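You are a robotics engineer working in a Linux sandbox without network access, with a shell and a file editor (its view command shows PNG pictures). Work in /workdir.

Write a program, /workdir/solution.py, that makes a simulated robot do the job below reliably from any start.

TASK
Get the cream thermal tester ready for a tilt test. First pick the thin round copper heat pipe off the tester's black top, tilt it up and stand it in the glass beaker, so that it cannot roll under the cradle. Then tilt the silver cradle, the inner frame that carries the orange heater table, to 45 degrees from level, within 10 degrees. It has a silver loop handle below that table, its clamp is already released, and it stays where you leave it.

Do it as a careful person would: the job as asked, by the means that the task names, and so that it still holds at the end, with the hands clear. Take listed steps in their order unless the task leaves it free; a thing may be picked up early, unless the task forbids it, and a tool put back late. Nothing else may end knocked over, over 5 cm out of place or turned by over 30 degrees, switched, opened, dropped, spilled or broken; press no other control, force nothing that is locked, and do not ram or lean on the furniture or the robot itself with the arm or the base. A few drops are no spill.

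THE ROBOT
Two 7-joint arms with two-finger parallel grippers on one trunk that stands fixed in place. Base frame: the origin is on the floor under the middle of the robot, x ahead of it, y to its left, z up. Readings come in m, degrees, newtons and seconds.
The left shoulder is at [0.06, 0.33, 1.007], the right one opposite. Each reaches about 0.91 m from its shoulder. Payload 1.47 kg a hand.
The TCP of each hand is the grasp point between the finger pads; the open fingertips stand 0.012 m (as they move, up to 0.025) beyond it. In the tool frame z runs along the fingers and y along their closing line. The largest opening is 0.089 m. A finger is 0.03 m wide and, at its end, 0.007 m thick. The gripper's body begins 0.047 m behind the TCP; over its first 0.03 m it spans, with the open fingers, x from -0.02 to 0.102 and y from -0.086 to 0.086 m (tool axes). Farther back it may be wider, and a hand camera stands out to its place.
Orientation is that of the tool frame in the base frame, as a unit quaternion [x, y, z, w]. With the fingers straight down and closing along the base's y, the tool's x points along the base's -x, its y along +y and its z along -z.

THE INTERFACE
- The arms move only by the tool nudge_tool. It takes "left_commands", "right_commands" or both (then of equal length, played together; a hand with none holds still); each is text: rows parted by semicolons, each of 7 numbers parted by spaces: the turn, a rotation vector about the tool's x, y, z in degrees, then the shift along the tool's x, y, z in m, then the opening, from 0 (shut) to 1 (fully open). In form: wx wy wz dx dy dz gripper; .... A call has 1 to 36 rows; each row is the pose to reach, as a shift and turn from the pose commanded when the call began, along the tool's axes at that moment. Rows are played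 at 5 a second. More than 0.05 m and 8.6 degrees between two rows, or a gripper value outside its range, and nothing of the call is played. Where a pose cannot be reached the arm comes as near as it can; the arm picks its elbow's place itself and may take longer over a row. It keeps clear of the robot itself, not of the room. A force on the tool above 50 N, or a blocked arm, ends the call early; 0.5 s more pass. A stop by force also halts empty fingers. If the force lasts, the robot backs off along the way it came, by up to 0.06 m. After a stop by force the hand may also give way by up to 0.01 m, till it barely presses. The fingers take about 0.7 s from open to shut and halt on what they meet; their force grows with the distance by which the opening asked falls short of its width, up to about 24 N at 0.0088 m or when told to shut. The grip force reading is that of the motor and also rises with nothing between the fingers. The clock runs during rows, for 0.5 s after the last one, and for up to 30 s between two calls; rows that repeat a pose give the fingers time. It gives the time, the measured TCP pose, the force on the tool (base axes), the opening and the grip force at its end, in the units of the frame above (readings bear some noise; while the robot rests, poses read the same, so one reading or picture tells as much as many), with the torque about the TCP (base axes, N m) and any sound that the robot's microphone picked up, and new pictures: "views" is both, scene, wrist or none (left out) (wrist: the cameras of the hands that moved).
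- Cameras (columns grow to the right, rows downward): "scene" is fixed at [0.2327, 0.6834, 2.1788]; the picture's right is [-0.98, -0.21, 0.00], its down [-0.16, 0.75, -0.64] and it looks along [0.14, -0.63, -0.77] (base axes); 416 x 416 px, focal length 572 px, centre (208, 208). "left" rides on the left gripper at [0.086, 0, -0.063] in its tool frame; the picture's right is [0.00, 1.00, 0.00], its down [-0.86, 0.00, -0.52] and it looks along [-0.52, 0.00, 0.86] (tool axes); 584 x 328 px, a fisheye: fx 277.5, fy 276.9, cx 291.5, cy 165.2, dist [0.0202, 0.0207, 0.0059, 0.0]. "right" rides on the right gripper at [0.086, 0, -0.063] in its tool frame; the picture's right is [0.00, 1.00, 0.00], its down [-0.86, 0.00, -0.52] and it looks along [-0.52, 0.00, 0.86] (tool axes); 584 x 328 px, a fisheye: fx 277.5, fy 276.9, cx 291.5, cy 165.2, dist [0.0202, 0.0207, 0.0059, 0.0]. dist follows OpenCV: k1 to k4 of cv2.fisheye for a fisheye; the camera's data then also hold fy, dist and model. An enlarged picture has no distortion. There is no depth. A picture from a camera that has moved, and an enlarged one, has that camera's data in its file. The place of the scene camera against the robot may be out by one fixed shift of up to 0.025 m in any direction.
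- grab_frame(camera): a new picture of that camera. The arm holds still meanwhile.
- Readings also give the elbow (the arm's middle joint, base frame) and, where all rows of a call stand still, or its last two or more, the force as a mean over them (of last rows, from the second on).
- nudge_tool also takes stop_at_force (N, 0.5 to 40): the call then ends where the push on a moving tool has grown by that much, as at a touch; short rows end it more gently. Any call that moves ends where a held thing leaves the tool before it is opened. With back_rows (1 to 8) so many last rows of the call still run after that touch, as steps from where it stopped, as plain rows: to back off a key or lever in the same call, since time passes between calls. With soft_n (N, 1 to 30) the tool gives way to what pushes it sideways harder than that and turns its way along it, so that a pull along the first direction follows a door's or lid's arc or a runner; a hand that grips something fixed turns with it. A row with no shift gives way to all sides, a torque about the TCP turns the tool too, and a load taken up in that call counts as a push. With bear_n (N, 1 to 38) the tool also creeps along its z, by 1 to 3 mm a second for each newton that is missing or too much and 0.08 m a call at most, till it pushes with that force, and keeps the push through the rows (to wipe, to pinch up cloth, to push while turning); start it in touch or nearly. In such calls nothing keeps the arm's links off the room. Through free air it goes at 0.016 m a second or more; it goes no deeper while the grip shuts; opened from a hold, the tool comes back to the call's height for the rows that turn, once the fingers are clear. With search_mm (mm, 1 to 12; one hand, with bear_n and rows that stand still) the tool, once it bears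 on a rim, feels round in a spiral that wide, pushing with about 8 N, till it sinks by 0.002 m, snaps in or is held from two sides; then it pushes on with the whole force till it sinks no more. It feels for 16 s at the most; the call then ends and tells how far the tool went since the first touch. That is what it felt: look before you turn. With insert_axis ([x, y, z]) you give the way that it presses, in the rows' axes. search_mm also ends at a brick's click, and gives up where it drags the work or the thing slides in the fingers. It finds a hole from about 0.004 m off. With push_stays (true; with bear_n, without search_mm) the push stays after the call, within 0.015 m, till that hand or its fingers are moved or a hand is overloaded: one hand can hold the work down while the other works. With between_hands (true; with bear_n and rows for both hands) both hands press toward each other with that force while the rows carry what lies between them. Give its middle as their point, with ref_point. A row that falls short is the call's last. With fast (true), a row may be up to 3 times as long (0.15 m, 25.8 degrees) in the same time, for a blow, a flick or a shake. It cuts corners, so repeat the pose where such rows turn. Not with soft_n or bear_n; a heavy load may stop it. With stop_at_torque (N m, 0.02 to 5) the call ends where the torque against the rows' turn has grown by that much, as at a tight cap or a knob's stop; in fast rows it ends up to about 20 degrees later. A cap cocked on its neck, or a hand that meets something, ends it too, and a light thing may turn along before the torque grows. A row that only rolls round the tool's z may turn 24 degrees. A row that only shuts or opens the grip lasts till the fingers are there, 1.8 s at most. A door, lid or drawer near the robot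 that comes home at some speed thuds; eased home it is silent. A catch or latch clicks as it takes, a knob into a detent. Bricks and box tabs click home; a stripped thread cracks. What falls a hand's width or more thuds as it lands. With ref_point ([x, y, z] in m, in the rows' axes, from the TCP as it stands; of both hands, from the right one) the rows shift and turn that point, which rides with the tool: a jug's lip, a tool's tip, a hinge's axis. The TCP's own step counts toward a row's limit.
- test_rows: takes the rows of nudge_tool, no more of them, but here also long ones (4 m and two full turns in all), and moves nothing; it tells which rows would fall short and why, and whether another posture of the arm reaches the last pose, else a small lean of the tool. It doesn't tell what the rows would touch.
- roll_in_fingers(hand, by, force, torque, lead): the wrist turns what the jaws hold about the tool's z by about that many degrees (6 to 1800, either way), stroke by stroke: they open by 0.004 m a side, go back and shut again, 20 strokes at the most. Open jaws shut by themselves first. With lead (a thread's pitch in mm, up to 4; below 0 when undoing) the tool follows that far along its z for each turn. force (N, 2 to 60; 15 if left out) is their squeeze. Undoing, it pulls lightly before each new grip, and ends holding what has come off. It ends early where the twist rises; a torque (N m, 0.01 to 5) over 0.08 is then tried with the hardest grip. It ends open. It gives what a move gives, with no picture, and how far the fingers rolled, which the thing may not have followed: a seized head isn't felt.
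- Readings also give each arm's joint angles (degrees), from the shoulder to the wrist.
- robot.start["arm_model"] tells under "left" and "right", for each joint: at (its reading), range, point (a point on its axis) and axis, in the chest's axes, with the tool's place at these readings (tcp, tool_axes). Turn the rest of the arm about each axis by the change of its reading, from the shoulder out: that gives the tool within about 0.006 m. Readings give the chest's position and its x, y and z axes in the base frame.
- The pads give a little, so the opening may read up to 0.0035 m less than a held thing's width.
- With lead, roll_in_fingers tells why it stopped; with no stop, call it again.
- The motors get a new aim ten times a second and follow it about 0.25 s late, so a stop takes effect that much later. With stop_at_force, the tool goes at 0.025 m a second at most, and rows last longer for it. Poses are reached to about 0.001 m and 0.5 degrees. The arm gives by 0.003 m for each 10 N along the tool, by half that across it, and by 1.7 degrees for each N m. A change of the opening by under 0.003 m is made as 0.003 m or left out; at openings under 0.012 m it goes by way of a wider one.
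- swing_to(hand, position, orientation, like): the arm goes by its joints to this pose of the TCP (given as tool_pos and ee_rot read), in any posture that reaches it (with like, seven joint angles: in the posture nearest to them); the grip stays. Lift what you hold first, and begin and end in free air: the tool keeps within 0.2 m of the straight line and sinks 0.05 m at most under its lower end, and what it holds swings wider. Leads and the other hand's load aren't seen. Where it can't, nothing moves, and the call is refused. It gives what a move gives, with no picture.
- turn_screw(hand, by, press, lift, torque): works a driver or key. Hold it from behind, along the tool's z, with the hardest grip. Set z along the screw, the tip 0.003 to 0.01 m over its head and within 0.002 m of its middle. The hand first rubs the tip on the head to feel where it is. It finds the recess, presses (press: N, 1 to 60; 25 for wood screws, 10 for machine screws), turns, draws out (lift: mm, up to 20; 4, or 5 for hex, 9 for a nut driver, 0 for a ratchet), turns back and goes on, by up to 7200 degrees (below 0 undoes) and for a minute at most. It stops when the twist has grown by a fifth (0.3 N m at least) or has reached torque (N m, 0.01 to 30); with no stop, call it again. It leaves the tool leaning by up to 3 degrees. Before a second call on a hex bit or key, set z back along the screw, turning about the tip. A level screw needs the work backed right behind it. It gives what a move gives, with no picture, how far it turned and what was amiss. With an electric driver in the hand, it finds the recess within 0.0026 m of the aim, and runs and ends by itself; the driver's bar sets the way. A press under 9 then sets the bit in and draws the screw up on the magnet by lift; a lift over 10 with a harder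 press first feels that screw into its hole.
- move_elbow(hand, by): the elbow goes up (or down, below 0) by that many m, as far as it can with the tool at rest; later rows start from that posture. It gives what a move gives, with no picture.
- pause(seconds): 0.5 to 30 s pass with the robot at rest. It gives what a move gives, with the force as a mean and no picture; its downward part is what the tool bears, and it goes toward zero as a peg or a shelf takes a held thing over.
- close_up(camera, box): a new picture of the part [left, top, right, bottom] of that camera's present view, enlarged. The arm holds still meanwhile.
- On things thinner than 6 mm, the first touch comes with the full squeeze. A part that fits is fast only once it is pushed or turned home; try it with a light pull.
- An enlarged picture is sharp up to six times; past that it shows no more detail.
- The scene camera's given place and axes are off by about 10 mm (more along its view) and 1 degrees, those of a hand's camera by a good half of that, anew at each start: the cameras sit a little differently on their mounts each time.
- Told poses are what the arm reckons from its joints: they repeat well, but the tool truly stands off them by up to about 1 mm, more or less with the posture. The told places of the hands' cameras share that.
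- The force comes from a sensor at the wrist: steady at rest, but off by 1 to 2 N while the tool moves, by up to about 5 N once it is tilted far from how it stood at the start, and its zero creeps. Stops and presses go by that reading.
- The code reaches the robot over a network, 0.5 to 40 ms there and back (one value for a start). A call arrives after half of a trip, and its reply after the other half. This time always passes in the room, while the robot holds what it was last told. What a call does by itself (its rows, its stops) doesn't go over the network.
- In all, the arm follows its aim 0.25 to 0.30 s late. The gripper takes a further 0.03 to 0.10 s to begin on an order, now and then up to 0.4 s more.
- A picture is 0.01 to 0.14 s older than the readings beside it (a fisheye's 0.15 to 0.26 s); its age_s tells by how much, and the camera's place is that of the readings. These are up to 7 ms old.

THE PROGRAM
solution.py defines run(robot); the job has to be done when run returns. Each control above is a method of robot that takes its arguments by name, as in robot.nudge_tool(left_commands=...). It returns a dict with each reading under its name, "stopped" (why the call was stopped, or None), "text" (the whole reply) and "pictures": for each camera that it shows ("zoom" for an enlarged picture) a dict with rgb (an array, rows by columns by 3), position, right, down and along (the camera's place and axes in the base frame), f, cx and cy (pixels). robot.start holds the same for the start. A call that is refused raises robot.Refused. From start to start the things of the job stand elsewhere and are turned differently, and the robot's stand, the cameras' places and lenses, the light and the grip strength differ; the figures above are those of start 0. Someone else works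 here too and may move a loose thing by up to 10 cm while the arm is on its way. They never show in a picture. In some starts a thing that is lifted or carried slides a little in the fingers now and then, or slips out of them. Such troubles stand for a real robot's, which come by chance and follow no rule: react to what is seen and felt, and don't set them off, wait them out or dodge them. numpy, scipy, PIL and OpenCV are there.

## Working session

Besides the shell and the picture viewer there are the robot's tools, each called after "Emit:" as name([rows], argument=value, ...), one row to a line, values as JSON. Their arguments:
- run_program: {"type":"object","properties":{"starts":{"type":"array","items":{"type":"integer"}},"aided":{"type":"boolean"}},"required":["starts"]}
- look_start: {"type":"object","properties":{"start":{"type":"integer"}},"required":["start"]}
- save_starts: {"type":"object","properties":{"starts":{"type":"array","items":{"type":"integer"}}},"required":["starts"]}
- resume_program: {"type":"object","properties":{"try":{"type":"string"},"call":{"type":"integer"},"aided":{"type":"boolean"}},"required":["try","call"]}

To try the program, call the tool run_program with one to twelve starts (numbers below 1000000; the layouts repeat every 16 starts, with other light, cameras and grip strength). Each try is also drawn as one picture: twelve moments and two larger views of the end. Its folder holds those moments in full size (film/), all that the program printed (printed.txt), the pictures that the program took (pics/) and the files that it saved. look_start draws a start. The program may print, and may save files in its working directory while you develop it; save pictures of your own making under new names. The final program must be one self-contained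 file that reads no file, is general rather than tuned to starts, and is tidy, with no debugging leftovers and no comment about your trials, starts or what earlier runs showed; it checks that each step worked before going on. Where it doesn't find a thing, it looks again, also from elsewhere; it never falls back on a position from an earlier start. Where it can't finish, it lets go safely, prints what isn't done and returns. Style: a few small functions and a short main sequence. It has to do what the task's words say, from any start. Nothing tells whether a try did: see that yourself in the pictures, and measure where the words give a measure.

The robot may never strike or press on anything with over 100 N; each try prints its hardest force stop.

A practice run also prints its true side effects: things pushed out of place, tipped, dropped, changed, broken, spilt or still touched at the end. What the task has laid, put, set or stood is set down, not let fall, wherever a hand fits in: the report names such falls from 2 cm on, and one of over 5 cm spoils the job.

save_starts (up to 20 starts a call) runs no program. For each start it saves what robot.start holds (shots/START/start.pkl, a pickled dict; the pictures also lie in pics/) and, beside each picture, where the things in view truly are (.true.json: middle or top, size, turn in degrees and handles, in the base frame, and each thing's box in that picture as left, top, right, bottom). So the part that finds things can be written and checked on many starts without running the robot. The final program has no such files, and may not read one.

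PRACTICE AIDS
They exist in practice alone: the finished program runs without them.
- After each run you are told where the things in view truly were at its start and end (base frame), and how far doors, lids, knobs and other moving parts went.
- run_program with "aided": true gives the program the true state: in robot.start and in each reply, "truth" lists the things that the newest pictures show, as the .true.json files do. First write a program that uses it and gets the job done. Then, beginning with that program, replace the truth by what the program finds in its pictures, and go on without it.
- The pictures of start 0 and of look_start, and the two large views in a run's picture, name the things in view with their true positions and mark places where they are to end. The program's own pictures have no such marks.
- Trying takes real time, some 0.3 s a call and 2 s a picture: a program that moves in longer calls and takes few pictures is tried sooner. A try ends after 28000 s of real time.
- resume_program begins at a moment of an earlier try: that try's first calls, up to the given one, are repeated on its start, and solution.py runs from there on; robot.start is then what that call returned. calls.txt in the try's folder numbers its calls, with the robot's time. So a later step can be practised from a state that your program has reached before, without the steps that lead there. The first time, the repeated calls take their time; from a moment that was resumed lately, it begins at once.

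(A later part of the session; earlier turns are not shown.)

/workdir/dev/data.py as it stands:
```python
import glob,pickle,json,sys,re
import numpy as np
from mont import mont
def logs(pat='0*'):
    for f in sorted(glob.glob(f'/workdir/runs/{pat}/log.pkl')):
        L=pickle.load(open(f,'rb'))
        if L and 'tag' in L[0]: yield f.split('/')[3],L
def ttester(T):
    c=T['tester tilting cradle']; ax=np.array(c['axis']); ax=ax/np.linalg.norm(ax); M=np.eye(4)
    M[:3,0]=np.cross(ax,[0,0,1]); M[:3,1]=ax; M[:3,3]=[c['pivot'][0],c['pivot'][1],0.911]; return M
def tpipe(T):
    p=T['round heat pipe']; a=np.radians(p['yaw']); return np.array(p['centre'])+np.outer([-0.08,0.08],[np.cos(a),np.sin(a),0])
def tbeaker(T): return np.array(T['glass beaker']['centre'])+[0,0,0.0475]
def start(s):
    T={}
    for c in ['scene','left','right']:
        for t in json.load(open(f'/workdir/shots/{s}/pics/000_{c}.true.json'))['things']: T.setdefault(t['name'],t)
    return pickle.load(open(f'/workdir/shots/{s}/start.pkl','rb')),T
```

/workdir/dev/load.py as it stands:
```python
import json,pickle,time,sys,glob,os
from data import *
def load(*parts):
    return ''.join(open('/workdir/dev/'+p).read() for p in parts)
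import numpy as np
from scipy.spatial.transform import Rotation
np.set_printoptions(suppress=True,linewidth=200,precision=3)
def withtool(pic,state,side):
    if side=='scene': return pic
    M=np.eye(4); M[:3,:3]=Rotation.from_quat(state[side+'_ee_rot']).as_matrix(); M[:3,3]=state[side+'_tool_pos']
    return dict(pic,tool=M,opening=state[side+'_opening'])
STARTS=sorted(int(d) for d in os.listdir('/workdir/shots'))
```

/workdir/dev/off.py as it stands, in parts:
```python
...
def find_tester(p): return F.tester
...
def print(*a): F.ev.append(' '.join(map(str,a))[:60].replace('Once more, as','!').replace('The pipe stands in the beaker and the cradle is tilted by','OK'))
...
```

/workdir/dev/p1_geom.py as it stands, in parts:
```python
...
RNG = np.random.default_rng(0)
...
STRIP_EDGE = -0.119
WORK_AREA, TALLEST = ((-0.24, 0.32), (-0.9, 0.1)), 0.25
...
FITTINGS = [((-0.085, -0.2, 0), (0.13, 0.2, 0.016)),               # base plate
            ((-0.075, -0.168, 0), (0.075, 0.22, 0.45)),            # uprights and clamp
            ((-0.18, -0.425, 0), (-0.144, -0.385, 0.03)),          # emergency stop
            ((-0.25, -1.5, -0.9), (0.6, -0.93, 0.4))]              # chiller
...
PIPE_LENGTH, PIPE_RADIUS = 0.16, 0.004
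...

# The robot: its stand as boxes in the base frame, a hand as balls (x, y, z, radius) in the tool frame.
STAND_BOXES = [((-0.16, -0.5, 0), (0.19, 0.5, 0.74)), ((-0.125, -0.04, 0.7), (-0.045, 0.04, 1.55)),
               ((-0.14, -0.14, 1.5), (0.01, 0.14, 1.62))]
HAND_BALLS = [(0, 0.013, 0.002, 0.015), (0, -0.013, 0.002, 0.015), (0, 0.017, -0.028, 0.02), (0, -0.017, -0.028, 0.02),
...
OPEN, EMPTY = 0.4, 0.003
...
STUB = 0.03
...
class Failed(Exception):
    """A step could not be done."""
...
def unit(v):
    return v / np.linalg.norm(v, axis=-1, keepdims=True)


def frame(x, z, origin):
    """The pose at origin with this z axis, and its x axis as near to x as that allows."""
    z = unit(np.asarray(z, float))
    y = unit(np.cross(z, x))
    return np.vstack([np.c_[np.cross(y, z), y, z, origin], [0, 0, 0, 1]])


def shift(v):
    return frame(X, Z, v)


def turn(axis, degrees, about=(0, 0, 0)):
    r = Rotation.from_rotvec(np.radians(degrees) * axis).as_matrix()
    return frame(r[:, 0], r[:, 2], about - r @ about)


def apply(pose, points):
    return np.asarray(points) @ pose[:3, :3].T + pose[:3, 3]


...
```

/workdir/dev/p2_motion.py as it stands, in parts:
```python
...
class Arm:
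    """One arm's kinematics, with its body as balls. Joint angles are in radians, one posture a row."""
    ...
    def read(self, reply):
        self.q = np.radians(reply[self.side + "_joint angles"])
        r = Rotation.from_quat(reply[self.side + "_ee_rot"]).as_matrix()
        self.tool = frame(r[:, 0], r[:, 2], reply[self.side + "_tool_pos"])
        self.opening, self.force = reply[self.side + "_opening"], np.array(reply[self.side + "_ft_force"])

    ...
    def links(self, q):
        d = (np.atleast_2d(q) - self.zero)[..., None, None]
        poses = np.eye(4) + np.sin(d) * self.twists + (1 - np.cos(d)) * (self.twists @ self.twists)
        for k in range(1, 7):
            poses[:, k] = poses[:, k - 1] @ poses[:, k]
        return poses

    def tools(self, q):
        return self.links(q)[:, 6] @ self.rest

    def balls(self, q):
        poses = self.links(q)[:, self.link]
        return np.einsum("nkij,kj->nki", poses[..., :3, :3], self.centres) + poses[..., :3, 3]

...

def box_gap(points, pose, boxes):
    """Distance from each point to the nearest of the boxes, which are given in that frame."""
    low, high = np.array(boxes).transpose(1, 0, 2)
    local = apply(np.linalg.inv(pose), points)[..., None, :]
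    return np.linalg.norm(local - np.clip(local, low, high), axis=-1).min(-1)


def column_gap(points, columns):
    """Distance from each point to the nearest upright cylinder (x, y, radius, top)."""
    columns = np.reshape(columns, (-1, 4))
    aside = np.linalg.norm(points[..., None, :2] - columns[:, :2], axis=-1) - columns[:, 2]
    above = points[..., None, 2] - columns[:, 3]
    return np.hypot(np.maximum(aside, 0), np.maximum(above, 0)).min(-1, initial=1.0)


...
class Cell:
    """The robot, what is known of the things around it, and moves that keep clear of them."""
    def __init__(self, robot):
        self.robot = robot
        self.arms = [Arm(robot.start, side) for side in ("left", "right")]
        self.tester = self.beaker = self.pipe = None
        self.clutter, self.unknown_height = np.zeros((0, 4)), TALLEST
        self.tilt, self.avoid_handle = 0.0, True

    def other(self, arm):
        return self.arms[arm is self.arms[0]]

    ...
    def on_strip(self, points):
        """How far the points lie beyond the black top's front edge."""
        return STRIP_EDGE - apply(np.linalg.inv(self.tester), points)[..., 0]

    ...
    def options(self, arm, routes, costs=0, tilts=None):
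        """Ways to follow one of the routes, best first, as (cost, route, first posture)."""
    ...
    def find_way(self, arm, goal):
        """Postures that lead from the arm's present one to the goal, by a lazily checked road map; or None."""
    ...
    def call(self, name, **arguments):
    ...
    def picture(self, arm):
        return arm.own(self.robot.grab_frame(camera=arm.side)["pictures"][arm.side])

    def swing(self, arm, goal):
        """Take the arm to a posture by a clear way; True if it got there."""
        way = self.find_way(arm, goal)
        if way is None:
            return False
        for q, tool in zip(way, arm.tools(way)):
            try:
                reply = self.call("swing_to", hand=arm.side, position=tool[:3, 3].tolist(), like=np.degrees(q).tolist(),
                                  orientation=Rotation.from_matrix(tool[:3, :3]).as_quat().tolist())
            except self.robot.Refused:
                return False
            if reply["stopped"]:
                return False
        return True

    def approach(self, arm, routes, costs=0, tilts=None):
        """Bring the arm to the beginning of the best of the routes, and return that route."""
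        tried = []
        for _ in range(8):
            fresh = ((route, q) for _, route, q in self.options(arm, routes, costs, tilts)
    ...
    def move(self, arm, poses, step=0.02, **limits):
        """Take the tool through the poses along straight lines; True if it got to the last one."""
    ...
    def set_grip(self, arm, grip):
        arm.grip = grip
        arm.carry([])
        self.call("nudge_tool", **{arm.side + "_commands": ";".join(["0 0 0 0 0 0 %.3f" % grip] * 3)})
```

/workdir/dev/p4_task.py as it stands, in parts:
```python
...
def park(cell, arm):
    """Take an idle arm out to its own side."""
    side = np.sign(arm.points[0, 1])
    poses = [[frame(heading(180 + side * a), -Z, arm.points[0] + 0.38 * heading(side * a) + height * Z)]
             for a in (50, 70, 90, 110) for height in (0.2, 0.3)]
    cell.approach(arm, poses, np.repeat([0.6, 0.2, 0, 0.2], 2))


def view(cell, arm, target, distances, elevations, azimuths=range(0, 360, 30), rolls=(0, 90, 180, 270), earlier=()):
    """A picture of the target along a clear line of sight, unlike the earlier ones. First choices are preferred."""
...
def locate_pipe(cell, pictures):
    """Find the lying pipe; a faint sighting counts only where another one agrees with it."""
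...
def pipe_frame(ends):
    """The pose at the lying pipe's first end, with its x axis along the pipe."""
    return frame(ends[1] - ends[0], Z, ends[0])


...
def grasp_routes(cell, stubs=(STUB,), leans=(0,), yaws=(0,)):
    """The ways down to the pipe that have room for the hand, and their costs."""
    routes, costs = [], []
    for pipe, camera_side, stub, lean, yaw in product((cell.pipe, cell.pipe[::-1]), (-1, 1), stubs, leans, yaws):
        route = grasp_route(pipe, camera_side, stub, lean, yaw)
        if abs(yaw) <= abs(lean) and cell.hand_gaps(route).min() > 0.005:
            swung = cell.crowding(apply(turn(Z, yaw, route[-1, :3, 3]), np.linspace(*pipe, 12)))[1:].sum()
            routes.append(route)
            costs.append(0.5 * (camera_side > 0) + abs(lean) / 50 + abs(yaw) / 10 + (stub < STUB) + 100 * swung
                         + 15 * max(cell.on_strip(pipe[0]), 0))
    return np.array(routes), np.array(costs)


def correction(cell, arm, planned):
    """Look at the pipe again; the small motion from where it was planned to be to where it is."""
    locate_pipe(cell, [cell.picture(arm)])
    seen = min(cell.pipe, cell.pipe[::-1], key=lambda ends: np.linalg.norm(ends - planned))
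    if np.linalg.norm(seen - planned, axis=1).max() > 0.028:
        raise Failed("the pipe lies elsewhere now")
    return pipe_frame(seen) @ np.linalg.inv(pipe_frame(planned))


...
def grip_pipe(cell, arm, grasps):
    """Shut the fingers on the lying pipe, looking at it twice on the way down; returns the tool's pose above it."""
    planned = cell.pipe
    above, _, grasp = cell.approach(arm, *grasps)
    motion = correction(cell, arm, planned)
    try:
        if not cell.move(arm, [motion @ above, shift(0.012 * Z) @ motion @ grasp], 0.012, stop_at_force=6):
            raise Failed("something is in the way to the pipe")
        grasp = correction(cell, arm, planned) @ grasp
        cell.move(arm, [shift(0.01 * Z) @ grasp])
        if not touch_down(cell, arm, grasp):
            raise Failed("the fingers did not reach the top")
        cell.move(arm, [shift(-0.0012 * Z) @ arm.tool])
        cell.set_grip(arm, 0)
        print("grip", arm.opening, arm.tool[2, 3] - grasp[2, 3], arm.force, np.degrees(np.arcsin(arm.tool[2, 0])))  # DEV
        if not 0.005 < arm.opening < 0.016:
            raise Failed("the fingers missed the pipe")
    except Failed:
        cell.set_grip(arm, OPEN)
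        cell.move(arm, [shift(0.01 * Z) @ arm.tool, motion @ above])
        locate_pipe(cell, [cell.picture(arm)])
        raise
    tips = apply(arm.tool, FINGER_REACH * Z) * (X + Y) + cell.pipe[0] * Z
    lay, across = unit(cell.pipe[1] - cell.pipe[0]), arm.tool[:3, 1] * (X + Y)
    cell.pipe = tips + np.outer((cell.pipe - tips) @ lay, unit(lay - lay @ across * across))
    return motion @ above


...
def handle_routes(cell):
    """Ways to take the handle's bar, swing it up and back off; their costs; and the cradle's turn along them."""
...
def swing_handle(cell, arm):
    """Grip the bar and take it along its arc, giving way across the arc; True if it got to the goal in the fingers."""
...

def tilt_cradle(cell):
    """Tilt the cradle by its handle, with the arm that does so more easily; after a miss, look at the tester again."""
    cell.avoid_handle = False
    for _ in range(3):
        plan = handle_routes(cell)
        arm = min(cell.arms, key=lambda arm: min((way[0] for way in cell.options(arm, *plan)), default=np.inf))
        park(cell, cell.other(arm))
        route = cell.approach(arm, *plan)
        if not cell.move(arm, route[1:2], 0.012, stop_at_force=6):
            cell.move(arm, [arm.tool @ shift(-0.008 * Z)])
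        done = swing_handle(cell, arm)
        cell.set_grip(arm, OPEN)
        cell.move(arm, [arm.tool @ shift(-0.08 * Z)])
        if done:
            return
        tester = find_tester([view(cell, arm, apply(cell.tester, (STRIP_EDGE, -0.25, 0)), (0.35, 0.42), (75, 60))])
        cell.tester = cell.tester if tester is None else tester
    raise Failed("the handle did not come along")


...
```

```bash
cd /workdir/runs; grep -h swing 021_start83/trace.txt 021_start81/trace.txt | cut -c1-200; cat /workdir/dev/off.py; python3 - <<'E'
import pickle
s=pickle.load(open('/workdir/shots/0/start.pkl','rb'))
print(s['arm_model']['right'])
E
```

```text
  swing 3 park left [0.225 0.437 1.422] [  40.  -17.  -24.   37.  -30.  146. -143.] off 2.1 dt 1.9
  swing 4 park left [0.06  0.71  1.307] [  44.  -40.  -52.   47.  -60.  144. -144.] off 2.0 dt 1.5
  swing 5 survey right [ 0.371 -0.34   1.229] [  41.  -38.  -27.  104.  -11.  100. -113.] off 0.3 dt 2.5
  swing 6 survey right [ 0.416 -0.382  1.237] [ 25. -37. -26. 108.  -3.  83. -73.] off 0.7 dt 1.5
  swing 7 survey right [ 0.447 -0.46   1.253] [  9. -36. -25. 112.   5.  67. -33.] off 0.6 dt 1.6
  swing 9 survey right [ 0.423 -0.235  1.253] [  9. -42.   3. 121.   5.  63.  -5.] off 0.5 dt 2.5
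  swing 11 survey right [ 0.44  -0.093  1.253] [  7. -31.  21. 112.   3.  60.  12.] off 0.5 dt 2.7
  swing 13 locate_beaker right [ 0.509 -0.384  1.113] [-13. -24.   5. 126.   2.  54.  23.] off 1.1 dt 4.1
  swing 15 grip_pipe right [ 0.512 -0.299  1.128] [-31. -24.  30. 118.   9.  63.  60.] off 1.5 dt 3.7
  swing 16 grip_pipe right [ 0.507 -0.204  1.103] [-51. -24.  57. 109.  17.  73.  96.] off 2.0 dt 1.6
  swing 17 grip_pipe right [ 0.486 -0.111  1.056] [-71. -24.  83. 101.  24.  83. 133.] off 0.7 dt 1.6
  swing 26 locate_beaker right [ 0.479 -0.211  1.048] [-92. -23.  93.  96.  19.  97. 110.] off 1.6 dt 2.2
  swing 27 locate_beaker right [ 0.444 -0.305  1.061] [-109.  -20.  100.   93.   13.  110.   87.] off 2.0 dt 1.3
  swing 28 locate_beaker right [ 0.535 -0.371  1.128] [-132.  -33.  107.   67.   12.  112.   60.] off 0.5 dt 1.3
  swing 30 lower_into_beaker right [ 0.553 -0.431  1.142] [-112.  -35.   93.   85.   -6.   88.   69.] off 1.9 dt 2.8
  swing 31 lower_into_beaker right [ 0.569 -0.45   1.176] [-92. -36.  79. 104. -24.  63.  78.] off 0.9 dt 1.3
  swing 32 lower_into_beaker right [ 0.582 -0.417  1.171] [-72. -37.  65. 123. -42.  38.  87.] off 0.2 dt 1.2
  swing 37 pipe_stands right [ 0.496 -0.268  1.109] [-45. -37.  62. 126. -27.  60.  88.] off 0.2 dt 1.9
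  swing 39 pipe_stands right [ 0.51  -0.349  1.129] [-55. -23.  53. 109.  -6.  74. 108.] off 1.4 dt 2.4
  swing 40 pipe_stands right [ 0.517 -0.432  1.171] [-66.  -9.  44.  93.  16.  87. 128.] off 3.8 dt 1.2
  swing 42 park left [0.06  0.71  1.307] [  43.  -39.  -53.   48.  -58.  143. -145.] off 0.4 dt 3.3
  swing 43 tilt_cradle right [ 0.516 -0.302  1.131] [-47.  -5.  53.  94.  -7.  89. 110.] off 1.9 dt 2.5
  swing 44 tilt_cradle right [ 0.495 -0.173  1.128] [-31.  -1.  65.  95. -28.  92.  91.] off 3.3 dt 1.2
  swing 45 tilt_cradle right [ 0.504 -0.1    1.148] [-17.  -0.  68. 103. -56.  87.  76.] off 8.4 dt 1.4 [ 0.504 -0.1    1.148] [-25.  -0.  76. 103. -56.  87.  76.] [-1.7, -1.4, -0.5]
  swing 46 tilt_cradle right [0.463 0.034 1.184] [ -2.   1.  70. 111. -84.  83.  62.] off 2.5 dt 1.3
  swing 47 tilt_cradle right [0.327 0.186 1.207] [  12.    2.   73.  119. -111.   79.   47.] off 1.1 dt 1.5
  swing 48 tilt_cradle right [0.42  0.192 1.138] [   7.   17.   71.  115. -118.   73.   31.] off 4.0 dt 1.9
  swing 3 park left [0.328 0.597 1.287] [  69.  -38.  -53.   65.  -46.  131. -147.] off 0.3 dt 1.6
  swing 4 park left [0.06  0.71  1.307] [  44.  -40.  -52.   47.  -59.  144. -144.] off 1.9 dt 1.3
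  swing 5 survey right [ 0.387 -0.338  1.23 ] [  65.  -43.  -37.  100.  -21.  104. -102.] off 0.5 dt 2.3
  swing 6 survey right [ 0.451 -0.394  1.239] [ 49. -38. -41. 102. -14.  85. -65.] off 0.4 dt 1.5
  swing 7 survey right [ 0.49  -0.504  1.253] [ 33. -34. -45. 104.  -6.  66. -28.] off 0.9 dt 1.4
  swing 9 survey right [ 0.468 -0.279  1.253] [ 31. -38. -16. 117. -11.  61.   2.] off 0.1 dt 2.5
  swing 11 survey right [ 0.487 -0.138  1.253] [ 34. -25.  -5. 110. -13.  58.  17.] off 1.1 dt 2.0
  swing 13 locate_beaker right [ 0.462 -0.326  1.122] [ 29. -27. -21. 119. -12.  74.  11.] off 3.1 dt 4.1
  swing 15 grip_pipe right [ 0.534 -0.35   1.099] [ 17.  -4. -23. 101.   9.  79.  43.] off 1.6 dt 6.0
  swing 16 grip_pipe right [ 0.615 -0.383  1.052] [  8.  18. -27.  83.  28.  85.  77.] off 2.7 dt 1.4
  swing 29 grip_pipe right [ 0.62  -0.432  1.057] [  1.  27. -22.  67.  17.  95.  50.] off 0.4 dt 2.1
  swing 30 grip_pipe right [ 0.605 -0.401  1.056] [ 10.  15. -21.  84.   5.  82.  56.] off 0.7 dt 1.0
  swing 39 locate_beaker right [ 0.593 -0.396  1.082] [  5.  14. -16.  81.   8.  87.  17.] off 0.7 dt 2.3
  swing 40 locate_beaker right [ 0.58  -0.39   1.113] [ -1.  12. -11.  78.  10.  92. -22.] off 1.8 dt 1.5
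  swing 41 locate_beaker right [ 0.565 -0.384  1.145] [ -7.  11.  -6.  75.  13.  97. -61.] off 3.5 dt 1.5
  swing 42 locate_beaker right [ 0.547 -0.377  1.177] [-12.   9.  -2.  71.  16. 103. -99.] off 5.6 dt 1.6
  swing 43 locate_beaker right [ 0.569 -0.351  1.113] [ -14.   14.    1.   77.   23.   99. -137.] off 1.4 dt 1.4
  swing 45 lower_into_beaker right [ 0.537 -0.358  1.132] [ -26.    5.    1.   95.   46.   97. -128.] off 2.8 dt 2.9
  swing 46 lower_into_beaker right [ 0.499 -0.311  1.172] [ -25.   -8.   -5.  116.   68.   98. -111.] off 0.3 dt 1.2
  swing 51 pipe_stands right [ 0.417 -0.463  1.109] [ -35.  -14.  -15.  122.   50.   95. -116.] off 0.5 dt 2.2
  swing 53 pipe_stands right [ 0.447 -0.321  1.127] [ -23.  -17.    7.  110.   27.   91. -118.] off 0.7 dt 3.5
  swing 54 pipe_stands right [ 0.462 -0.276  1.171] [ -19.  -17.   27.  100.   -4.   90. -113.] off 2.3 dt 2.1
  swing 56 park left [0.06  0.71  1.307] [  43.  -39.  -53.   48.  -58.  143. -145.] off 0.3 dt 4.0
  swing 57 tilt_cradle right [ 0.504 -0.208  1.147] [ -8.  -9.  37. 102. -30.  84. -81.] off 1.5 dt 2.6
  swing 58 tilt_cradle right [ 0.52  -0.069  1.148] [  1.  -1.  49. 104. -56.  78. -49.] off 1.0 dt 1.4
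  swing 59 tilt_cradle right [0.453 0.117 1.158] [  9.   7.  62. 106. -82.  71. -17.] off 0.6 dt 2.1
  swing 60 tilt_cradle right [0.475 0.131 1.152] [   2.    9.   67.  112. -102.   67.    9.] off 2.3 dt 2.1
  swing 61 tilt_cradle right [0.477 0.151 1.138] [  -6.   12.   72.  118. -121.   63.   35.] off 3.3 dt 1.3
from load import *
exec(''.join(l for l in load('p1_geom.py','p2_motion.py','p3_see.py','p4_task.py').splitlines(True) if '# DEV' not in l))
def parse(T):
    tester=ttester(T); cl=np.array([[*apply(tester,[0.035,-0.465,0])[:2],0.045,1.08],[*apply(tester,[0.09,-0.38,0])[:2],0.045,1.161]])
    return tester,tpipe(T),tbeaker(T),cl
class Fake:
    class Refused(Exception): pass
    def __init__(s,n):
        s.start,T=start(n); s.state=dict(s.start,stopped=None); s.n=0; s.tester,s.pipe,s.beaker,s.cl=parse(T); s.held=None; s.ev=[]; s.standing=False
    def put(s,hand,q):
        a=s.cell.arms[hand=='right']; M=a.tools(q)[0]
        s.state.update({hand+'_joint angles':np.degrees(q),hand+'_tool_pos':M[:3,3],hand+'_ee_rot':Rotation.from_matrix(M[:3,:3]).as_quat(),'stopped':None})
        if s.held is not None and hand=='right': s.pipe=apply(M,s.held)
        return M
    def swing_to(s,hand,position,orientation,like):
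        s.put(hand,np.radians(like)); s.n+=1; return s.state
    def grab_frame(s,camera):
        a=s.cell.arms[camera=='right']; return {'pictures':{camera:{'position':(a.tool@HAND_CAMERA)[:3,3]}}}
    def nudge_tool(s,stop_at_force=None,**k):
        (key,text),=k.items(); hand=key[:-9]; a=s.cell.arms[hand=='right']; q=a.q[None]
        for r in np.array([r.split() for r in text.split(';')],float):
            M=np.eye(4); M[:3,:3]=Rotation.from_rotvec(r[:3],degrees=True).as_matrix(); M[:3,3]=r[3:6]
            q,ok=a.solve((a.tool@M)[None],q,8); M=s.put(hand,q[0])
            if r[6]==0:
                s.state[hand+'_opening']=0.008
                if s.held is None and not s.standing: 
                    tips=apply(M,0.025*Z)*(X+Y)+s.pipe[0]*Z; lay=unit(s.pipe[1]-s.pipe[0]); ac=M[:3,1]; s.pipe=tips+np.outer((s.pipe-tips)@lay,unit(lay-lay@ac*ac)); s.held=apply(np.linalg.inv(M),s.pipe)
            else:
                s.state[hand+'_opening']=0.035
                if s.held is not None:
                    s.held=None; s.standing=abs(s.pipe[0,2]-s.pipe[1,2])>0.1
            low=apply(M,[(0.015,0,0.025),(-0.015,0,0.025)])[:,2].min()
            if stop_at_force and (low<0.911 or (s.held is not None and s.pipe[:,2].min()<0.913)): s.state['stopped']='touch'; break
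        return s.state
def find_tester(p): return F.tester
def find_clutter(p,t): return F.cl.copy()
def beaker_fit(p,rims,s): return 0.8*np.exp(-(np.linalg.norm(rims-F.beaker,axis=-1)/0.02)**2)
def find_pipe(p,*a):
    e=F.pipe.copy(); e[:,2]=0.915; return e,0.6
def pipe_fit(p,ends): return np.array([0.6*F.standing])
_sc,_cb=slide_clear,carry_to_beaker
def slide_clear(c,a,g):
    p=F.pipe.mean(0); F.ev.append('slide'); _sc(c,a,g); F.ev.append('%.2f'%np.linalg.norm(F.pipe.mean(0)-p))
def carry_to_beaker(c,a,g): F.ev.append('carry'); _cb(c,a,g)
_C=Cell
def Cell(r): r.cell=_C(r); return r.cell
def print(*a): F.ev.append(' '.join(map(str,a))[:60].replace('Once more, as','!').replace('The pipe stands in the beaker and the cradle is tilted by','OK'))
import builtins
if __name__=='__main__':
    seed=int(sys.argv[1]); rng=np.random.default_rng(seed)
    for n in [int(a) for a in sys.argv[2:]] or range(16):
        t0=time.time(); F=Fake(n)
        while seed:
            p=F.pipe+rng.uniform(0.05,0.1)*heading(rng.uniform(0,360)); pts=np.linspace(*p,20); loc=apply(np.linalg.inv(F.tester),pts)
            if min(box_gap(pts,F.tester,FITTINGS).min(),column_gap(pts,[*F.cl,(*F.beaker[:2],0.0355,2)]).min())>0.012 and loc[:,0].min()>-0.205: F.pipe=p; break
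        loc=apply(np.linalg.inv(F.tester),F.pipe)[:,:2].ravel()
        run(F); builtins.print(n,loc.round(2),F.n,*F.ev,round(time.time()-t0),flush=True)
{'at': [-51.47, -37.48, 25.47, 99.7, 16.69, 114.05, 156.23], 'range': [[-175.0, 175.0], [-116.0, 118.0], [-175.0, 175.0], [-3.0, 181.0], [-175.0, 175.0], [-95.0, 178.0], [-175.0, 175.0]], 'point': [[0.06, -0.33, 0.0], [0.06, -0.33, 0.0], [-0.0511, -0.1905, 0.2325], [-0.01, -0.2059, 0.2614], [0.2574, -0.2995, 0.4688], [0.2574, -0.2995, 0.4688], [0.327, -0.3302, 0.3718]], 'axis': [[0.0, 0.0, 1.0], [0.7822, 0.623, 0.0], [-0.3791, 0.476, 0.7936], [0.4936, 0.8294, -0.2617], [0.8354, -0.3685, 0.4078], [0.4033, 0.9151, 0.0006], [0.0004, 0.0005, -1.0]], 'slides': [False, False, False, False, False, False, False], 'tcp': [0.3271, -0.3301, 0.222], 'tool_axes': [[-1.0, 0.0002, -0.0004], [0.0002, 1.0, 0.0005], [0.0004, 0.0005, -1.0]]}
```

```bash
cd /workdir/runs; cat 022_start83/printed.txt | cut -c1-1500; echo; cat 023_start83/printed.txt | cut -c1-1500; ls 020_start83 020_start83/film 020_start83/pics
```

```text
[0.4982, -0.1935, 1.2242] [0.745, -0.264, 0.487, 0.371] [-25.5, -12.3, 66.9, 106.9, -63.2, 92.0, 85.0] [-2.3, -1.3, -0.4] [43.2, -39.1, -53.1, 47.4, -58.0, 143.5, -144.8] None

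[0.3618, 0.0566, 1.3274] [0.505, 0.139, 0.72, 0.454] [163.7, 33.5, -102.5, 113.9, -88.6, 76.3, 65.0] [-1.4, -0.6, 0.2] [43.2, -39.1, -53.1, 47.4, -57.9, 143.5, -144.8] None
020_start83:
calls.txt
film
film.png
pics
printed.txt
solution.py

020_start83/film:
00_0s.png
01_12s.png
02_19s.png
03_30s.png
04_43s.png
05_55s.png
06_61s.png
07_74s.png
08_86s.png
09_100s.png
10_107s.png
11_113s.png

020_start83/pics:
000_left.json
000_left.png
000_right.json
000_right.png
000_scene.json
000_scene.png
010_right.json
010_right.png
012_right.json
012_right.png
015_right.json
015_right.png
018_right.json
018_right.png
023_right.json
023_right.png
026_right.json
026_right.png
037_right.json
037_right.png
041_right.json
041_right.png
054_right.json
054_right.png
058_right.json
058_right.png
```

View /workdir/runs/020_start83/film.png

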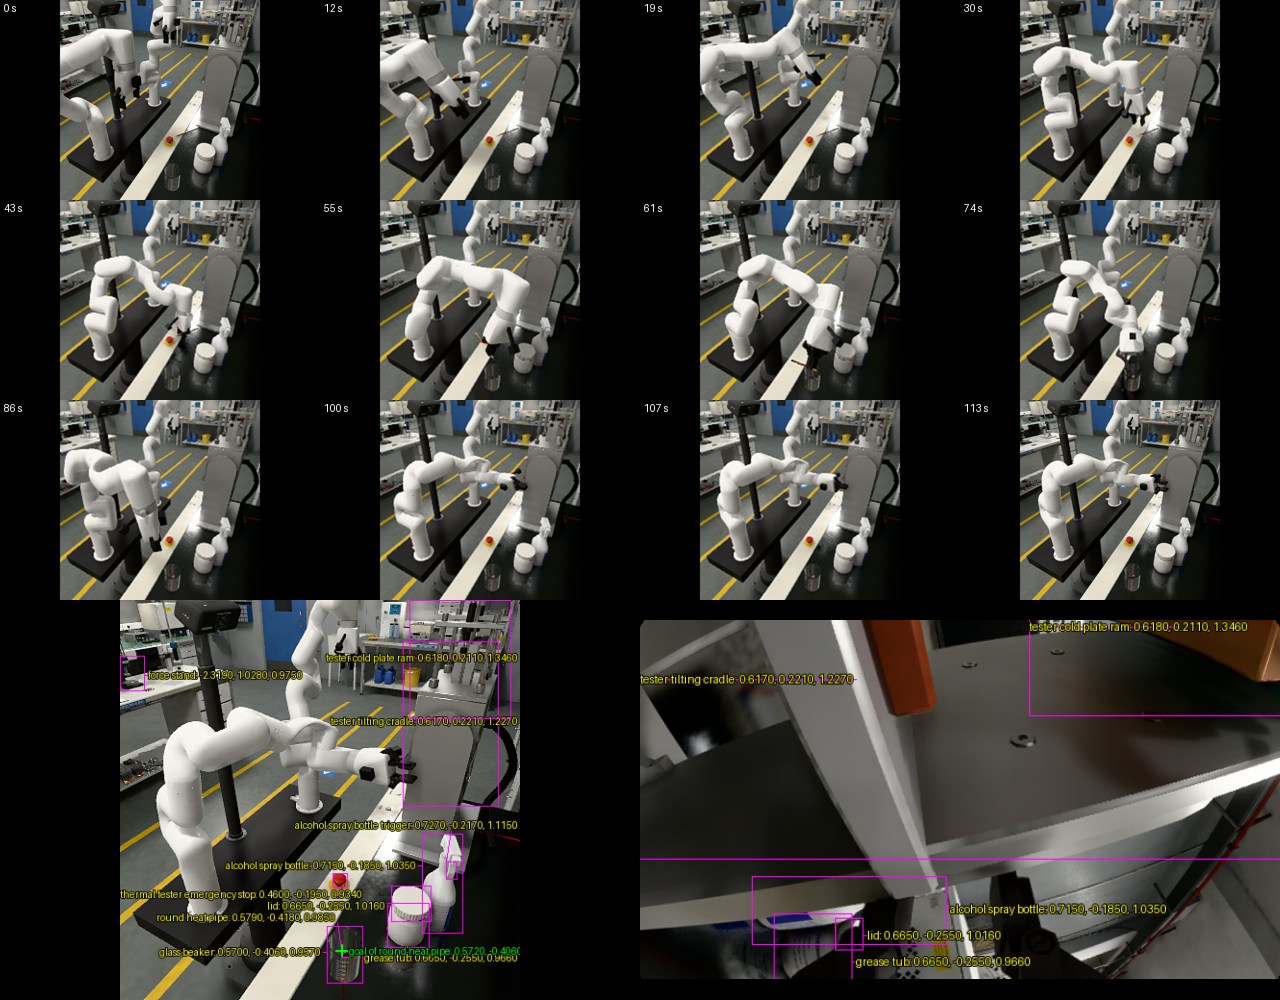

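```bash
cd /workdir/dev; cat > ex8.py <<'E'

import pickle
MODEL = %r
def run(robot):
    st = dict(robot.start); st.setdefault('arm_model', MODEL)
    robot.start.update(st)
    cell = Cell(robot); arm = cell.arms[1]
    np.set_printoptions(suppress=True, linewidth=200, precision=3)
    def go(qd, quiet=False):
        q = np.radians(qd); tool = arm.tools(q)[0]
        try:
            r = cell.call("swing_to", hand=arm.side, position=tool[:3, 3].tolist(), like=np.degrees(q).tolist(), orientation=Rotation.from_matrix(tool[:3, :3]).as_quat().tolist())
        except robot.Refused as e:
            print('refused', np.round(qd), e); return 999
        off = np.abs(np.degrees(arm.q) - qd).max()
        if not quiet or off > 10 or r['stopped']: print(np.round(qd), np.round(np.degrees(arm.q)), 'off %%.1f' %% off, r['stopped'], r['text'][:150] if off > 10 and not quiet else '')
        return off
    home = np.array([-25.5, -12.3, 66.9, 106.9, -63.2, 92.0, 85.0])
    goal = np.array([-16.3, -33.5, 77.5, 113.9, -88.6, 76.3, 65.0])
    for k in range(6):
        if go(goal + (k > 1) * RNG.normal(size=7) * 2) > 20: go(goal); go(goal)
        go(home)
    offs = []
    for k in range(150):
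        offs.append(go((goal + home) / 2 + [0, -8, 0, 0, 0, 0, 0] + RNG.uniform(-1, 1, 7) * [8, 12, 8, 5, 20, 15, 25], True))
    print(np.sort(offs)[::-1][:20], np.median(offs))
E
python3 - <<'E'
import pickle
s=pickle.load(open('/workdir/shots/3/start.pkl','rb'))
src=''.join(open('/workdir/dev/'+p).read() for p in('p1_geom.py','p2_motion.py'))+open('/workdir/dev/ex8.py').read()%(s['arm_model'],)
open('/workdir/solution.py','w').write(src)
E
```

```text
(no output)
```

Emit:
resume_program(try="020_start83", call=48)

```text
start 83: the program ran to its end; ended at 324 s after 170 calls; force stops 0; side effects: none; picture: runs/024_start83/film.png
truly, at the start (base frame, m): round heat pipe middle [0.52, -0.072, 0.915], turned -125.0 degrees; glass beaker middle [0.569, -0.406, 0.957], turned 17.0 degrees; force stand middle [-2.319, 1.028, 0.975], turned 90.0 degrees; tester tilting cradle middle [0.617, 0.221, 1.227], turned to -0.0 degrees (shut 0.0, open 90.0); tester cold plate ram middle [0.618, 0.211, 1.346], slid to 0.0 (shut 0.0, open 0.093); thermal tester emergency stop middle [0.46, -0.195, 0.934], slid to 0.0 (shut 0.0, open 0.008); lid middle [0.665, -0.255, 1.016], turned -145.0 degrees; alcohol spray bottle trigger middle [0.727, -0.217, 1.115], turned to -0.0 degrees (shut 0.0, open 20.0); grease tub middle [0.665, -0.255, 0.966], turned -145.0 degrees
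truly, at the end (base frame, m): round heat pipe middle [0.579, -0.418, 0.985], turned -61.0 degrees; glass beaker middle [0.57, -0.406, 0.957], turned 17.0 degrees; force stand middle [-2.319, 1.028, 0.975], turned 90.0 degrees; tester tilting cradle middle [0.617, 0.221, 1.227], turned to -0.0 degrees (shut 0.0, open 90.0); tester cold plate ram middle [0.618, 0.211, 1.346], slid to 0.0 (shut 0.0, open 0.093); thermal tester emergency stop middle [0.46, -0.195, 0.934], slid to 0.0 (shut 0.0, open 0.008); alcohol spray bottle trigger middle [0.727, -0.217, 1.115], turned to -0.0 degrees (shut 0.0, open 20.0); thermal tester stop button middle [0.46, 0.23, 0.913], slid to -0.0 (shut 0.0, open 0.004); lid middle [0.665, -0.255, 1.016], turned -145.0 degrees; alcohol spray bottle middle [0.715, -0.185, 1.035], turned 110.0 degrees
truly, parts that move: tester tilting cradle turns from 0 (shut) to 90 (open) degrees: -0 at the start, -0 to -0 on the way, -0 at the end; tester cold plate ram slides from 0 (shut) to 93 (open) mm: 0 at the start, 0 to 0 on the way, 0 at the end; thermal tester emergency stop slides from 0 (shut) to 8 (open) mm: 0 at the start, 0 to 0 on the way, 0 at the end; alcohol spray bottle trigger turns from 0 (shut) to 20 (open) degrees: -0 at the start, -0 to -0 on the way, -0 at the end; thermal tester start button slides from 0 (shut) to 4 (open) mm: -0 at the start, -0 to -0 on the way, -0 at the end; thermal tester stop button slides from 0 (shut) to 4 (open) mm: -0 at the start, -0 to -0 on the way, -0 at the end
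  67. 107. -63.  92.  85.] [-26. -12.  67. 107. -63.  92.  85.] off 0.1 None 
[-16. -34.  78. 114. -89.  76.  65.] [ 164.   34. -102.  114.  -88.   76.   65.] off 179.9 None clock: 95.8
left_tool_pos: [0.0602, 0.71, 1.3073]
left_ee_rot: [0.707, -0.707, 0.001, 0.0]
left_ft_force: [0.3, 0.0, -0.4]
left_torque: [0.0, 0.05, 0.
[-16. -34.  78. 114. -89.  76.  65.] [-17. -34.  77. 114. -88.  75.  65.] off 0.9 None 
[-16. -34.  78. 114. -89.  76.  65.] [-17. -34.  77. 114. -88.  75.  65.] off 0.9 None 
[-26. -12.  67. 107. -63.  92.  85.] [-25. -12.  67. 107. -63.  92.  85.] off 0.2 None 
[-19. -35.  76. 113. -88.  78.  65.] [-19. -36.  76. 113. -87.  78.  64.] off 0.9 None 
[-26. -12.  67. 107. -63.  92.  85.] [-26. -12.  68. 107. -63.  93.  85.] off 0.7 None 
refused [-14. -35.  78. 116. -88.  75.  63.] it found no way there; nothing moved
refused [-16. -34.  78. 114. -89.  76.  65.] it found no way there; nothing moved
refused [-16. -34.  78. 114. -89.  76.  65.] it found no way there; nothing moved
[-26. -12.  67. 107. -63.  92.  85.] [-26. -12.  67. 107. -63.  92.  85.] off 0.5 None 
[-17. -33.  75. 113. -89.  77.  65.] [-17. -34.  75. 114. -88.  77.  65.] off 0.7 None 
[-26. -12.  67. 107. -63.  92.  85.] [-26. -13.  67. 107. -63.  91.  85.] off 0.7 None 
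refused [-16. -35.  77. 115. -86.  74.  68.] it found no way there; nothing moved
[-16. -34.  78. 114. -89.  76.  65.] [-17. -34.  78. 114. -88.  76.  65.] off 1.0 None 
[-16. -34.  78. 114. -89.  76.  65.] [-17. -34.  77. 114. -88.  76.  65.] off 0.8 None 
[-26. -12.  67. 107. -63.  92.  85.] [-26. -13.  67. 107. -63.  92.  85.] off 0.5 None 
[-28. -42.  73. 107. -57.  72.  73.] [-21. -25.  80. 106. -72.  88.  79.] off 17.8 None 
[-23. -34.  68. 108. -79.  98.  73.] [-12. -21.  67. 108. -89. 111.  74.] off 12.8 None 
[-14. -42.  65. 106. -69.  76.  79.] [  3. -22.  66. 105. -87.  95.  82.] off 19.8 None 
[-16. -43.  76. 109. -76.  75.  96.] [-12. -32.  80. 109. -84.  86.  98.] off 10.9 None 
[-19. -36.  70. 107. -65.  95.  57.] [ -8. -21.  71. 106. -77. 108.  61.] off 15.0 None 
[-19. -38.  65. 115. -63.  73.  92.] [ -6. -25.  62. 114. -74.  86.  97.] off 13.5 None 
[-29. -40.  67. 109. -95.  97.  62.] [  -8.  -19.   63.  110. -114.  118.   57.] off 21.5 None 
[-14. -40.  77. 106. -86.  95.  68.] [-10. -30.  81. 106. -95. 105.  68.] off 10.4 None 
[21.518 19.767 17.771 14.991 13.508 12.758 10.851 10.415  9.799  9.458  9.166  8.995  8.835  8.531  8.187  8.02   7.471  7.379  7.298  6.452] 1.079785890333378
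```

```bash
cd /workdir/dev; head -12 ../runs/024_start83/printed.txt | cut -c1-200; cat > an3.py <<'E'
from load import *
exec(load('p1_geom.py','p2_motion.py'))
s,T=start(3); a=Arm(s,'right')
D=[([-28,-42,73,107,-57,72,73],[-21,-25,80,106,-72,88,79]),([-23,-34,68,108,-79,98,73],[-12,-21,67,108,-89,111,74]),([-14,-42,65,106,-69,76,79],[3,-22,66,105,-87,95,82]),([-16,-43,76,109,-76,75,96],[-12,-32,80,109,-84,86,98]),([-19,-36,70,107,-65,95,57],[-8,-21,71,106,-77,108,61]),([-19,-38,65,115,-63,73,92],[-6,-25,62,114,-74,86,97]),([-29,-40,67,109,-95,97,62],[-8,-19,63,110,-114,118,57]),([-14,-40,77,106,-86,95,68],[-10,-30,81,106,-95,105,68]),([-16,-34,78,114,-89,76,65],[164,34,-102,114,-88,76,65]),([-14,-35,78,116,-88,75,63],[-25,-12,67,107,-63,92,85])]
for w,r in D:
    o=[]
    for q in (w,r):
        q=np.radians(q); b=a.balls(q)[0]; L=a.links(q)[0]
        g=(box_gap(b,np.eye(4),STAND_BOXES[1:])-a.radii)
        o+=[ '%.3f'%g.min(), g.argmin(), apply(L[3],a.points[3]), apply(L[5],a.points[5]), a.tools(q)[0][:3,3],'|']
    print(*o)
E
python3 an3.py
```

```text
refused [-16. -34.  78. 114. -89.  76.  65.] it found no way there; nothing moved
refused [-16. -34.  78. 114. -89.  76.  65.] it found no way there; nothing moved
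refused [-16. -34.  78. 114. -89.  76.  65.] it found no way there; nothing moved
[-26. -12.  67. 107. -63.  92.  85.] [-26. -12.  67. 107. -63.  92.  85.] off 0.1 None 
[-16. -34.  78. 114. -89.  76.  65.] [ 164.   34. -102.  114.  -88.   76.   65.] off 179.9 None clock: 95.8
left_tool_pos: [0.0602, 0.71, 1.3073]
left_ee_rot: [0.707, -0.707, 0.001, 0.0]
left_ft_force: [0.3, 0.0, -0.4]
left_torque: [0.0, 0.05, 0.
[-16. -34.  78. 114. -89.  76.  65.] [-17. -34.  77. 114. -88.  75.  65.] off 0.9 None 
[-16. -34.  78. 114. -89.  76.  65.] [-17. -34.  77. 114. -88.  75.  65.] off 0.9 None 
[-26. -12.  67. 107. -63.  92.  85.] [-25. -12.  67. 107. -63.  92.  85.] off 0.2 None 
-0.001 10 [-0.08  -0.199  1.235] [0.16  0.053 1.284] [ 0.407 -0.02   1.305] | 0.047 10 [-0.029 -0.24   1.277] [0.154 0.059 1.284] [ 0.401 -0.015  1.299] |
0.041 10 [-0.057 -0.228  1.261] [0.186 0.021 1.308] [ 0.373 -0.136  1.394] | 0.088 10 [-0.014 -0.265  1.288] [0.189 0.021 1.307] [ 0.374 -0.138  1.391] |
-0.004 15 [-0.103 -0.241  1.24 ] [0.094 0.038 1.324] [ 0.337 -0.013  1.395] | 0.026 15 [-0.032 -0.287  1.287] [0.088 0.04  1.328] [ 0.333 -0.005  1.396] |
-0.025 15 [-0.109 -0.229  1.23 ] [0.069 0.073 1.26 ] [0.311 0.064 1.35 ] | -0.010 15 [-0.074 -0.249  1.261] [0.068 0.072 1.26 ] [0.311 0.059 1.347] |
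0.023 13 [-0.073 -0.232  1.255] [0.14  0.042 1.304] [ 0.356 -0.094  1.339] | 0.065 13 [-0.021 -0.269  1.287] [0.137 0.044 1.309] [ 0.357 -0.089  1.341] |
0.037 10 [-0.079 -0.232  1.252] [0.174 0.01  1.282] [ 0.418 -0.073  1.295] | 0.080 13 [-0.036 -0.273  1.283] [0.17  0.011 1.289] [ 0.414 -0.073  1.298] |
0.022 10 [-0.068 -0.204  1.245] [0.201 0.014 1.303] [ 0.341 -0.124  1.47 ] | 0.101 15 [-0.006 -0.274  1.292] [0.2   0.011 1.302] [ 0.336 -0.124  1.475] |
-0.040 15 [-0.102 -0.237  1.239] [0.052 0.077 1.275] [0.26  0.014 1.415] | -0.029 15 [-0.068 -0.255  1.265] [0.048 0.076 1.275] [0.253 0.015 1.42 ] |
0.010 13 [-0.075 -0.238  1.256] [0.112 0.059 1.24 ] [0.355 0.064 1.326] | 0.010 13 [-0.075 -0.238  1.256] [0.112 0.059 1.24 ] [0.356 0.062 1.323] |
0.006 13 [-0.082 -0.242  1.254] [0.1   0.057 1.228] [0.345 0.071 1.31 ] | 0.131 10 [ 0.043 -0.269  1.298] [ 0.306 -0.036  1.301] [ 0.497 -0.189  1.221] |
```

```bash
cd /workdir/dev; export OMP_NUM_THREADS=1; python3 - <<'E'
def sub(f,a,b):
    s=open(f).read(); assert s.count(a)==1,(f,a,s.count(a)); open(f,'w').write(s.replace(a,b))
sub('p1_geom.py','''# The robot: its stand as boxes in the base frame, a hand as balls (x, y, z, radius) in the tool frame.
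STAND_BOXES = [((-0.16, -0.5, 0), (0.19, 0.5, 0.74)), ((-0.125, -0.04, 0.7), (-0.045, 0.04, 1.55)),
               ((-0.14, -0.14, 1.5), (0.01, 0.14, 1.62))]''','''# The robot: its stand, mast and head as boxes in the base frame, with the room that the arms keep from them by
# themselves, and a hand as balls (x, y, z, radius) in the tool frame.
STAND_BOXES = [((-0.16, -0.5, 0), (0.19, 0.5, 0.74)), ((-0.165, -0.08, 0.7), (-0.005, 0.08, 1.55)),
               ((-0.17, -0.17, 1.47), (0.04, 0.17, 1.65))]''')
sub('p2_motion.py','''def box_gap(points, pose, boxes):
    """Distance from each point to the nearest of the boxes, which are given in that frame."""
    low, high = np.array(boxes).transpose(1, 0, 2)
    local = apply(np.linalg.inv(pose), points)[..., None, :]
    return np.linalg.norm(local - np.clip(local, low, high), axis=-1).min(-1)
''','''def nearest_gap(beyond):
    """Distance to the nearest solid, below 0 within it, from how far a point lies beyond each one's faces."""
    return (np.linalg.norm(np.maximum(beyond, 0), axis=0) + np.minimum(np.max(beyond, 0), 0)).min(-1, initial=1.0)


def box_gap(points, pose, boxes):
    """Distance from each point to the nearest of the boxes, which are given in that frame."""
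    local = np.moveaxis(apply(np.linalg.inv(pose), points), -1, 0)[..., None]
    return nearest_gap([np.maximum(low - v, v - high) for v, (low, high) in zip(local, np.transpose(boxes))])
''')
sub('p2_motion.py','''    above = points[..., None, 2] - columns[:, 3]
    return np.hypot(np.maximum(aside, 0), np.maximum(above, 0)).min(-1, initial=1.0)
''','''    return nearest_gap([aside, points[..., None, 2] - columns[:, 3]])
''')
sub('p2_motion.py','''        """Take the arm to a posture by a clear way; True if it got there."""
        way = self.find_way(arm, goal)
        if way is None:
            return False
        for q, tool in zip(way, arm.tools(way)):
            try:''','''        """Take the arm to a posture by a clear way; False as soon as it does not keep to that way."""
        way = self.find_way(arm, goal)
        if way is None:
            return False
        for q, tool in zip(way, arm.tools(way)):
            before = arm.tool
            try:''')
sub('p2_motion.py','''            if reply["stopped"]:
                return False
        return True

    def approach''','''            if reply["stopped"]:
                self.move(arm, [before], stop_at_force=10)
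                raise Failed("the %s arm met something" % arm.side)
            if np.abs(arm.q - q).max() > 0.3:
                return False
        return True

    def approach''')
sub('p2_motion.py','''        self.clutter, self.unknown_height = np.zeros((0, 4)), TALLEST
''','''        self.clutter, self.unknown_height, self.misses = np.zeros((0, 4)), TALLEST, []
''')
sub('p4_task.py','''            routes.append(route)
            costs.append(0.5 * (camera_side > 0) + abs(lean) / 50 + abs(yaw) / 10 + (stub < STUB) + 100 * swung
                         + 15 * max(cell.on_strip(pipe[0]), 0))''','''            misses = sum(np.linalg.norm(route[-1, :3, 3] - miss) < 0.02 for miss in cell.misses)
            routes.append(route)
            costs.append(0.5 * (camera_side > 0) + abs(lean) / 50 + abs(yaw) / 10 + (stub < STUB) + 100 * swung
                         + 15 * max(cell.on_strip(pipe[0]), 0) + misses)''')
sub('p4_task.py','''    locate_pipe(cell, [cell.picture(arm)])
    seen = min(cell.pipe, cell.pipe[::-1], key=lambda ends: np.linalg.norm(ends - planned))
    if np.linalg.norm(seen - planned, axis=1).max() > 0.028:
        raise Failed("the pipe lies elsewhere now")
    return pipe_frame(seen) @ np.linalg.inv(pipe_frame(planned))''','''    earlier, picture = cell.pipe.mean(0), cell.picture(arm)
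    locate_pipe(cell, [picture])
    seen = min(cell.pipe, cell.pipe[::-1], key=lambda ends: np.linalg.norm(ends - planned))
    # At a flat angle the pipe's mirror image in the top draws it toward the camera: so far, trust the earlier look.
    along, ray = unit(seen[1] - seen[0]), min(seen - picture["position"], key=np.linalg.norm)
    mirrored = 2 * PIPE_DIAMETER * (ray @ along) / -ray[2]
    cell.pipe = seen + along * np.clip((earlier - seen.mean(0)) @ along, *sorted((0, mirrored)))
    if np.linalg.norm(cell.pipe - planned, axis=1).max() > 0.028:
        raise Failed("the pipe lies elsewhere now")
    return pipe_frame(cell.pipe) @ np.linalg.inv(pipe_frame(planned))'''.replace('2 * PIPE_DIAMETER','4 * PIPE_RADIUS'))
sub('p4_task.py','''        if not 0.005 < arm.opening < 0.016:
''','''        if not 0.005 < arm.opening < 0.016:
            cell.misses.append(arm.tool[:3, 3])
''')
sub('p4_task.py','''def tilt_cradle(cell):
    """Tilt the cradle by its handle, with the arm that does so more easily; after a miss, look at the tester again."""
    cell.avoid_handle = False
    for _ in range(3):
        plan = handle_routes(cell)
        arm = min(cell.arms, key=lambda arm: min((way[0] for way in cell.options(arm, *plan)), default=np.inf))
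        park(cell, cell.other(arm))
        route = cell.approach(arm, *plan)
        if not cell.move(arm, route[1:2], 0.012, stop_at_force=6):
            cell.move(arm, [arm.tool @ shift(-0.008 * Z)])
        done = swing_handle(cell, arm)
        cell.set_grip(arm, OPEN)
        cell.move(arm, [arm.tool @ shift(-0.08 * Z)])
        if done:
            return
        tester = find_tester([view(cell, arm, apply(cell.tester, (STRIP_EDGE, -0.25, 0)), (0.35, 0.42), (75, 60))])
        cell.tester = cell.tester if tester is None else tester
    raise Failed("the handle did not come along")
''','''def work_handle(cell, arm, plan):
    """Reach for the handle, swing it up, let go and back off; True if the cradle came along."""
    park(cell, cell.other(arm))
    route = cell.approach(arm, *plan)
    if not cell.move(arm, route[1:2], 0.012, stop_at_force=6):
        cell.move(arm, [arm.tool @ shift(-0.008 * Z)])
    done = swing_handle(cell, arm)
    cell.set_grip(arm, OPEN)
    cell.move(arm, [arm.tool @ shift(-0.08 * Z)])
    return done


def tilt_cradle(cell):
    """Tilt the cradle by its handle, with the arm that does so more easily; after a miss, look at the tester again."""
    cell.avoid_handle = False
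    for _ in range(4):
        plan = handle_routes(cell)
        arm = min(cell.arms, key=lambda arm: min((way[0] for way in cell.options(arm, *plan)), default=np.inf))
        try:
            if work_handle(cell, arm, plan):
                return
            tester = find_tester([view(cell, arm, apply(cell.tester, (STRIP_EDGE, -0.25, 0)), (0.35, 0.42), (75, 60))])
            cell.tester = cell.tester if tester is None else tester
        except Failed as trouble:
            print("Once more, as", trouble)
    raise Failed("the handle did not come along")
''')
E
python3 - <<'E'
import sys; sys.path.insert(0,'/workdir/dev')
from load import *
exec(load('p1_geom.py','p2_motion.py'))
P=np.random.default_rng(0).uniform(-1,1,(500,40,3))*0.4
T=turn(Z,20,(0.1,0.2,0))
def old(points, pose, boxes):
    low, high = np.array(boxes).transpose(1, 0, 2)
    local = apply(np.linalg.inv(pose), points)[..., None, :]
    return np.linalg.norm(local - np.clip(local, low, high), axis=-1).min(-1)
t=time.time(); a=old(P,T,FITTINGS); t1=time.time(); b=box_gap(P,T,FITTINGS); t2=time.time()
print(np.abs(a-np.maximum(b,0)).max(), b.min(), t1-t,t2-t1, column_gap(P,[]).shape, column_gap(P,[(0,0,0.1,0.2)]).min(), box_gap(np.zeros(3),T,FITTINGS))
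E
(python3 off.py 0 0 1 2 3 4 5 6 7 > o1.txt 2>&1 &) ; python3 off.py 0 8 9 10 11 12 13 14 15 > o2.txt 2>&1; sleep 20; cat o1.txt o2.txt
```

```text
0.0 -0.07471487422758413 0.00532984733581543 0.004122495651245117 (500, 40) -0.09783736444592363 0.0
0 [-0.02 -0.26 -0.13 -0.39] 27 carry OK 46 7
1 [-0.03 -0.37 -0.06 -0.53] 26 slide 0.10 carry OK 46 9
2 [ 0.18 -0.27  0.02 -0.29] 32 slide 0.03 slide 0.03 carry OK 46 12
3 [-0.06 -0.22 -0.15 -0.35] 27 carry OK 46 7
4 [-0.2  -0.07 -0.1  -0.19] 36 slide 0.21 carry OK 46 10
5 [-0.19 -0.48 -0.03 -0.5 ] 30 carry OK 46 7
6 [-0.14 -0.27 -0.02 -0.38] 32 carry OK 46 7
7 [-0.19 -0.21 -0.14 -0.06] 28 carry OK 46 7
8 [-0.04 -0.26  0.12 -0.23] 31 carry OK 46 17
9 [-0.13 -0.14 -0.18 -0.3 ] 32 carry OK 46 6
10 [ 0.   -0.26 -0.15 -0.2 ] 28 slide 0.10 carry OK 46 9
11 [-0.16 -0.21 -0.15 -0.05] 31 slide 0.05 carry OK 46 9
12 [-0.08 -0.45 -0.22 -0.54] 30 carry OK 46 6
13 [-0.2  -0.21 -0.06 -0.28] 30 carry OK 46 7
14 [-0.08 -0.21 -0.22 -0.27] 29 carry OK 46 7
15 [-0.19 -0.04 -0.11 -0.18] 37 slide 0.15 carry OK 46 9
```

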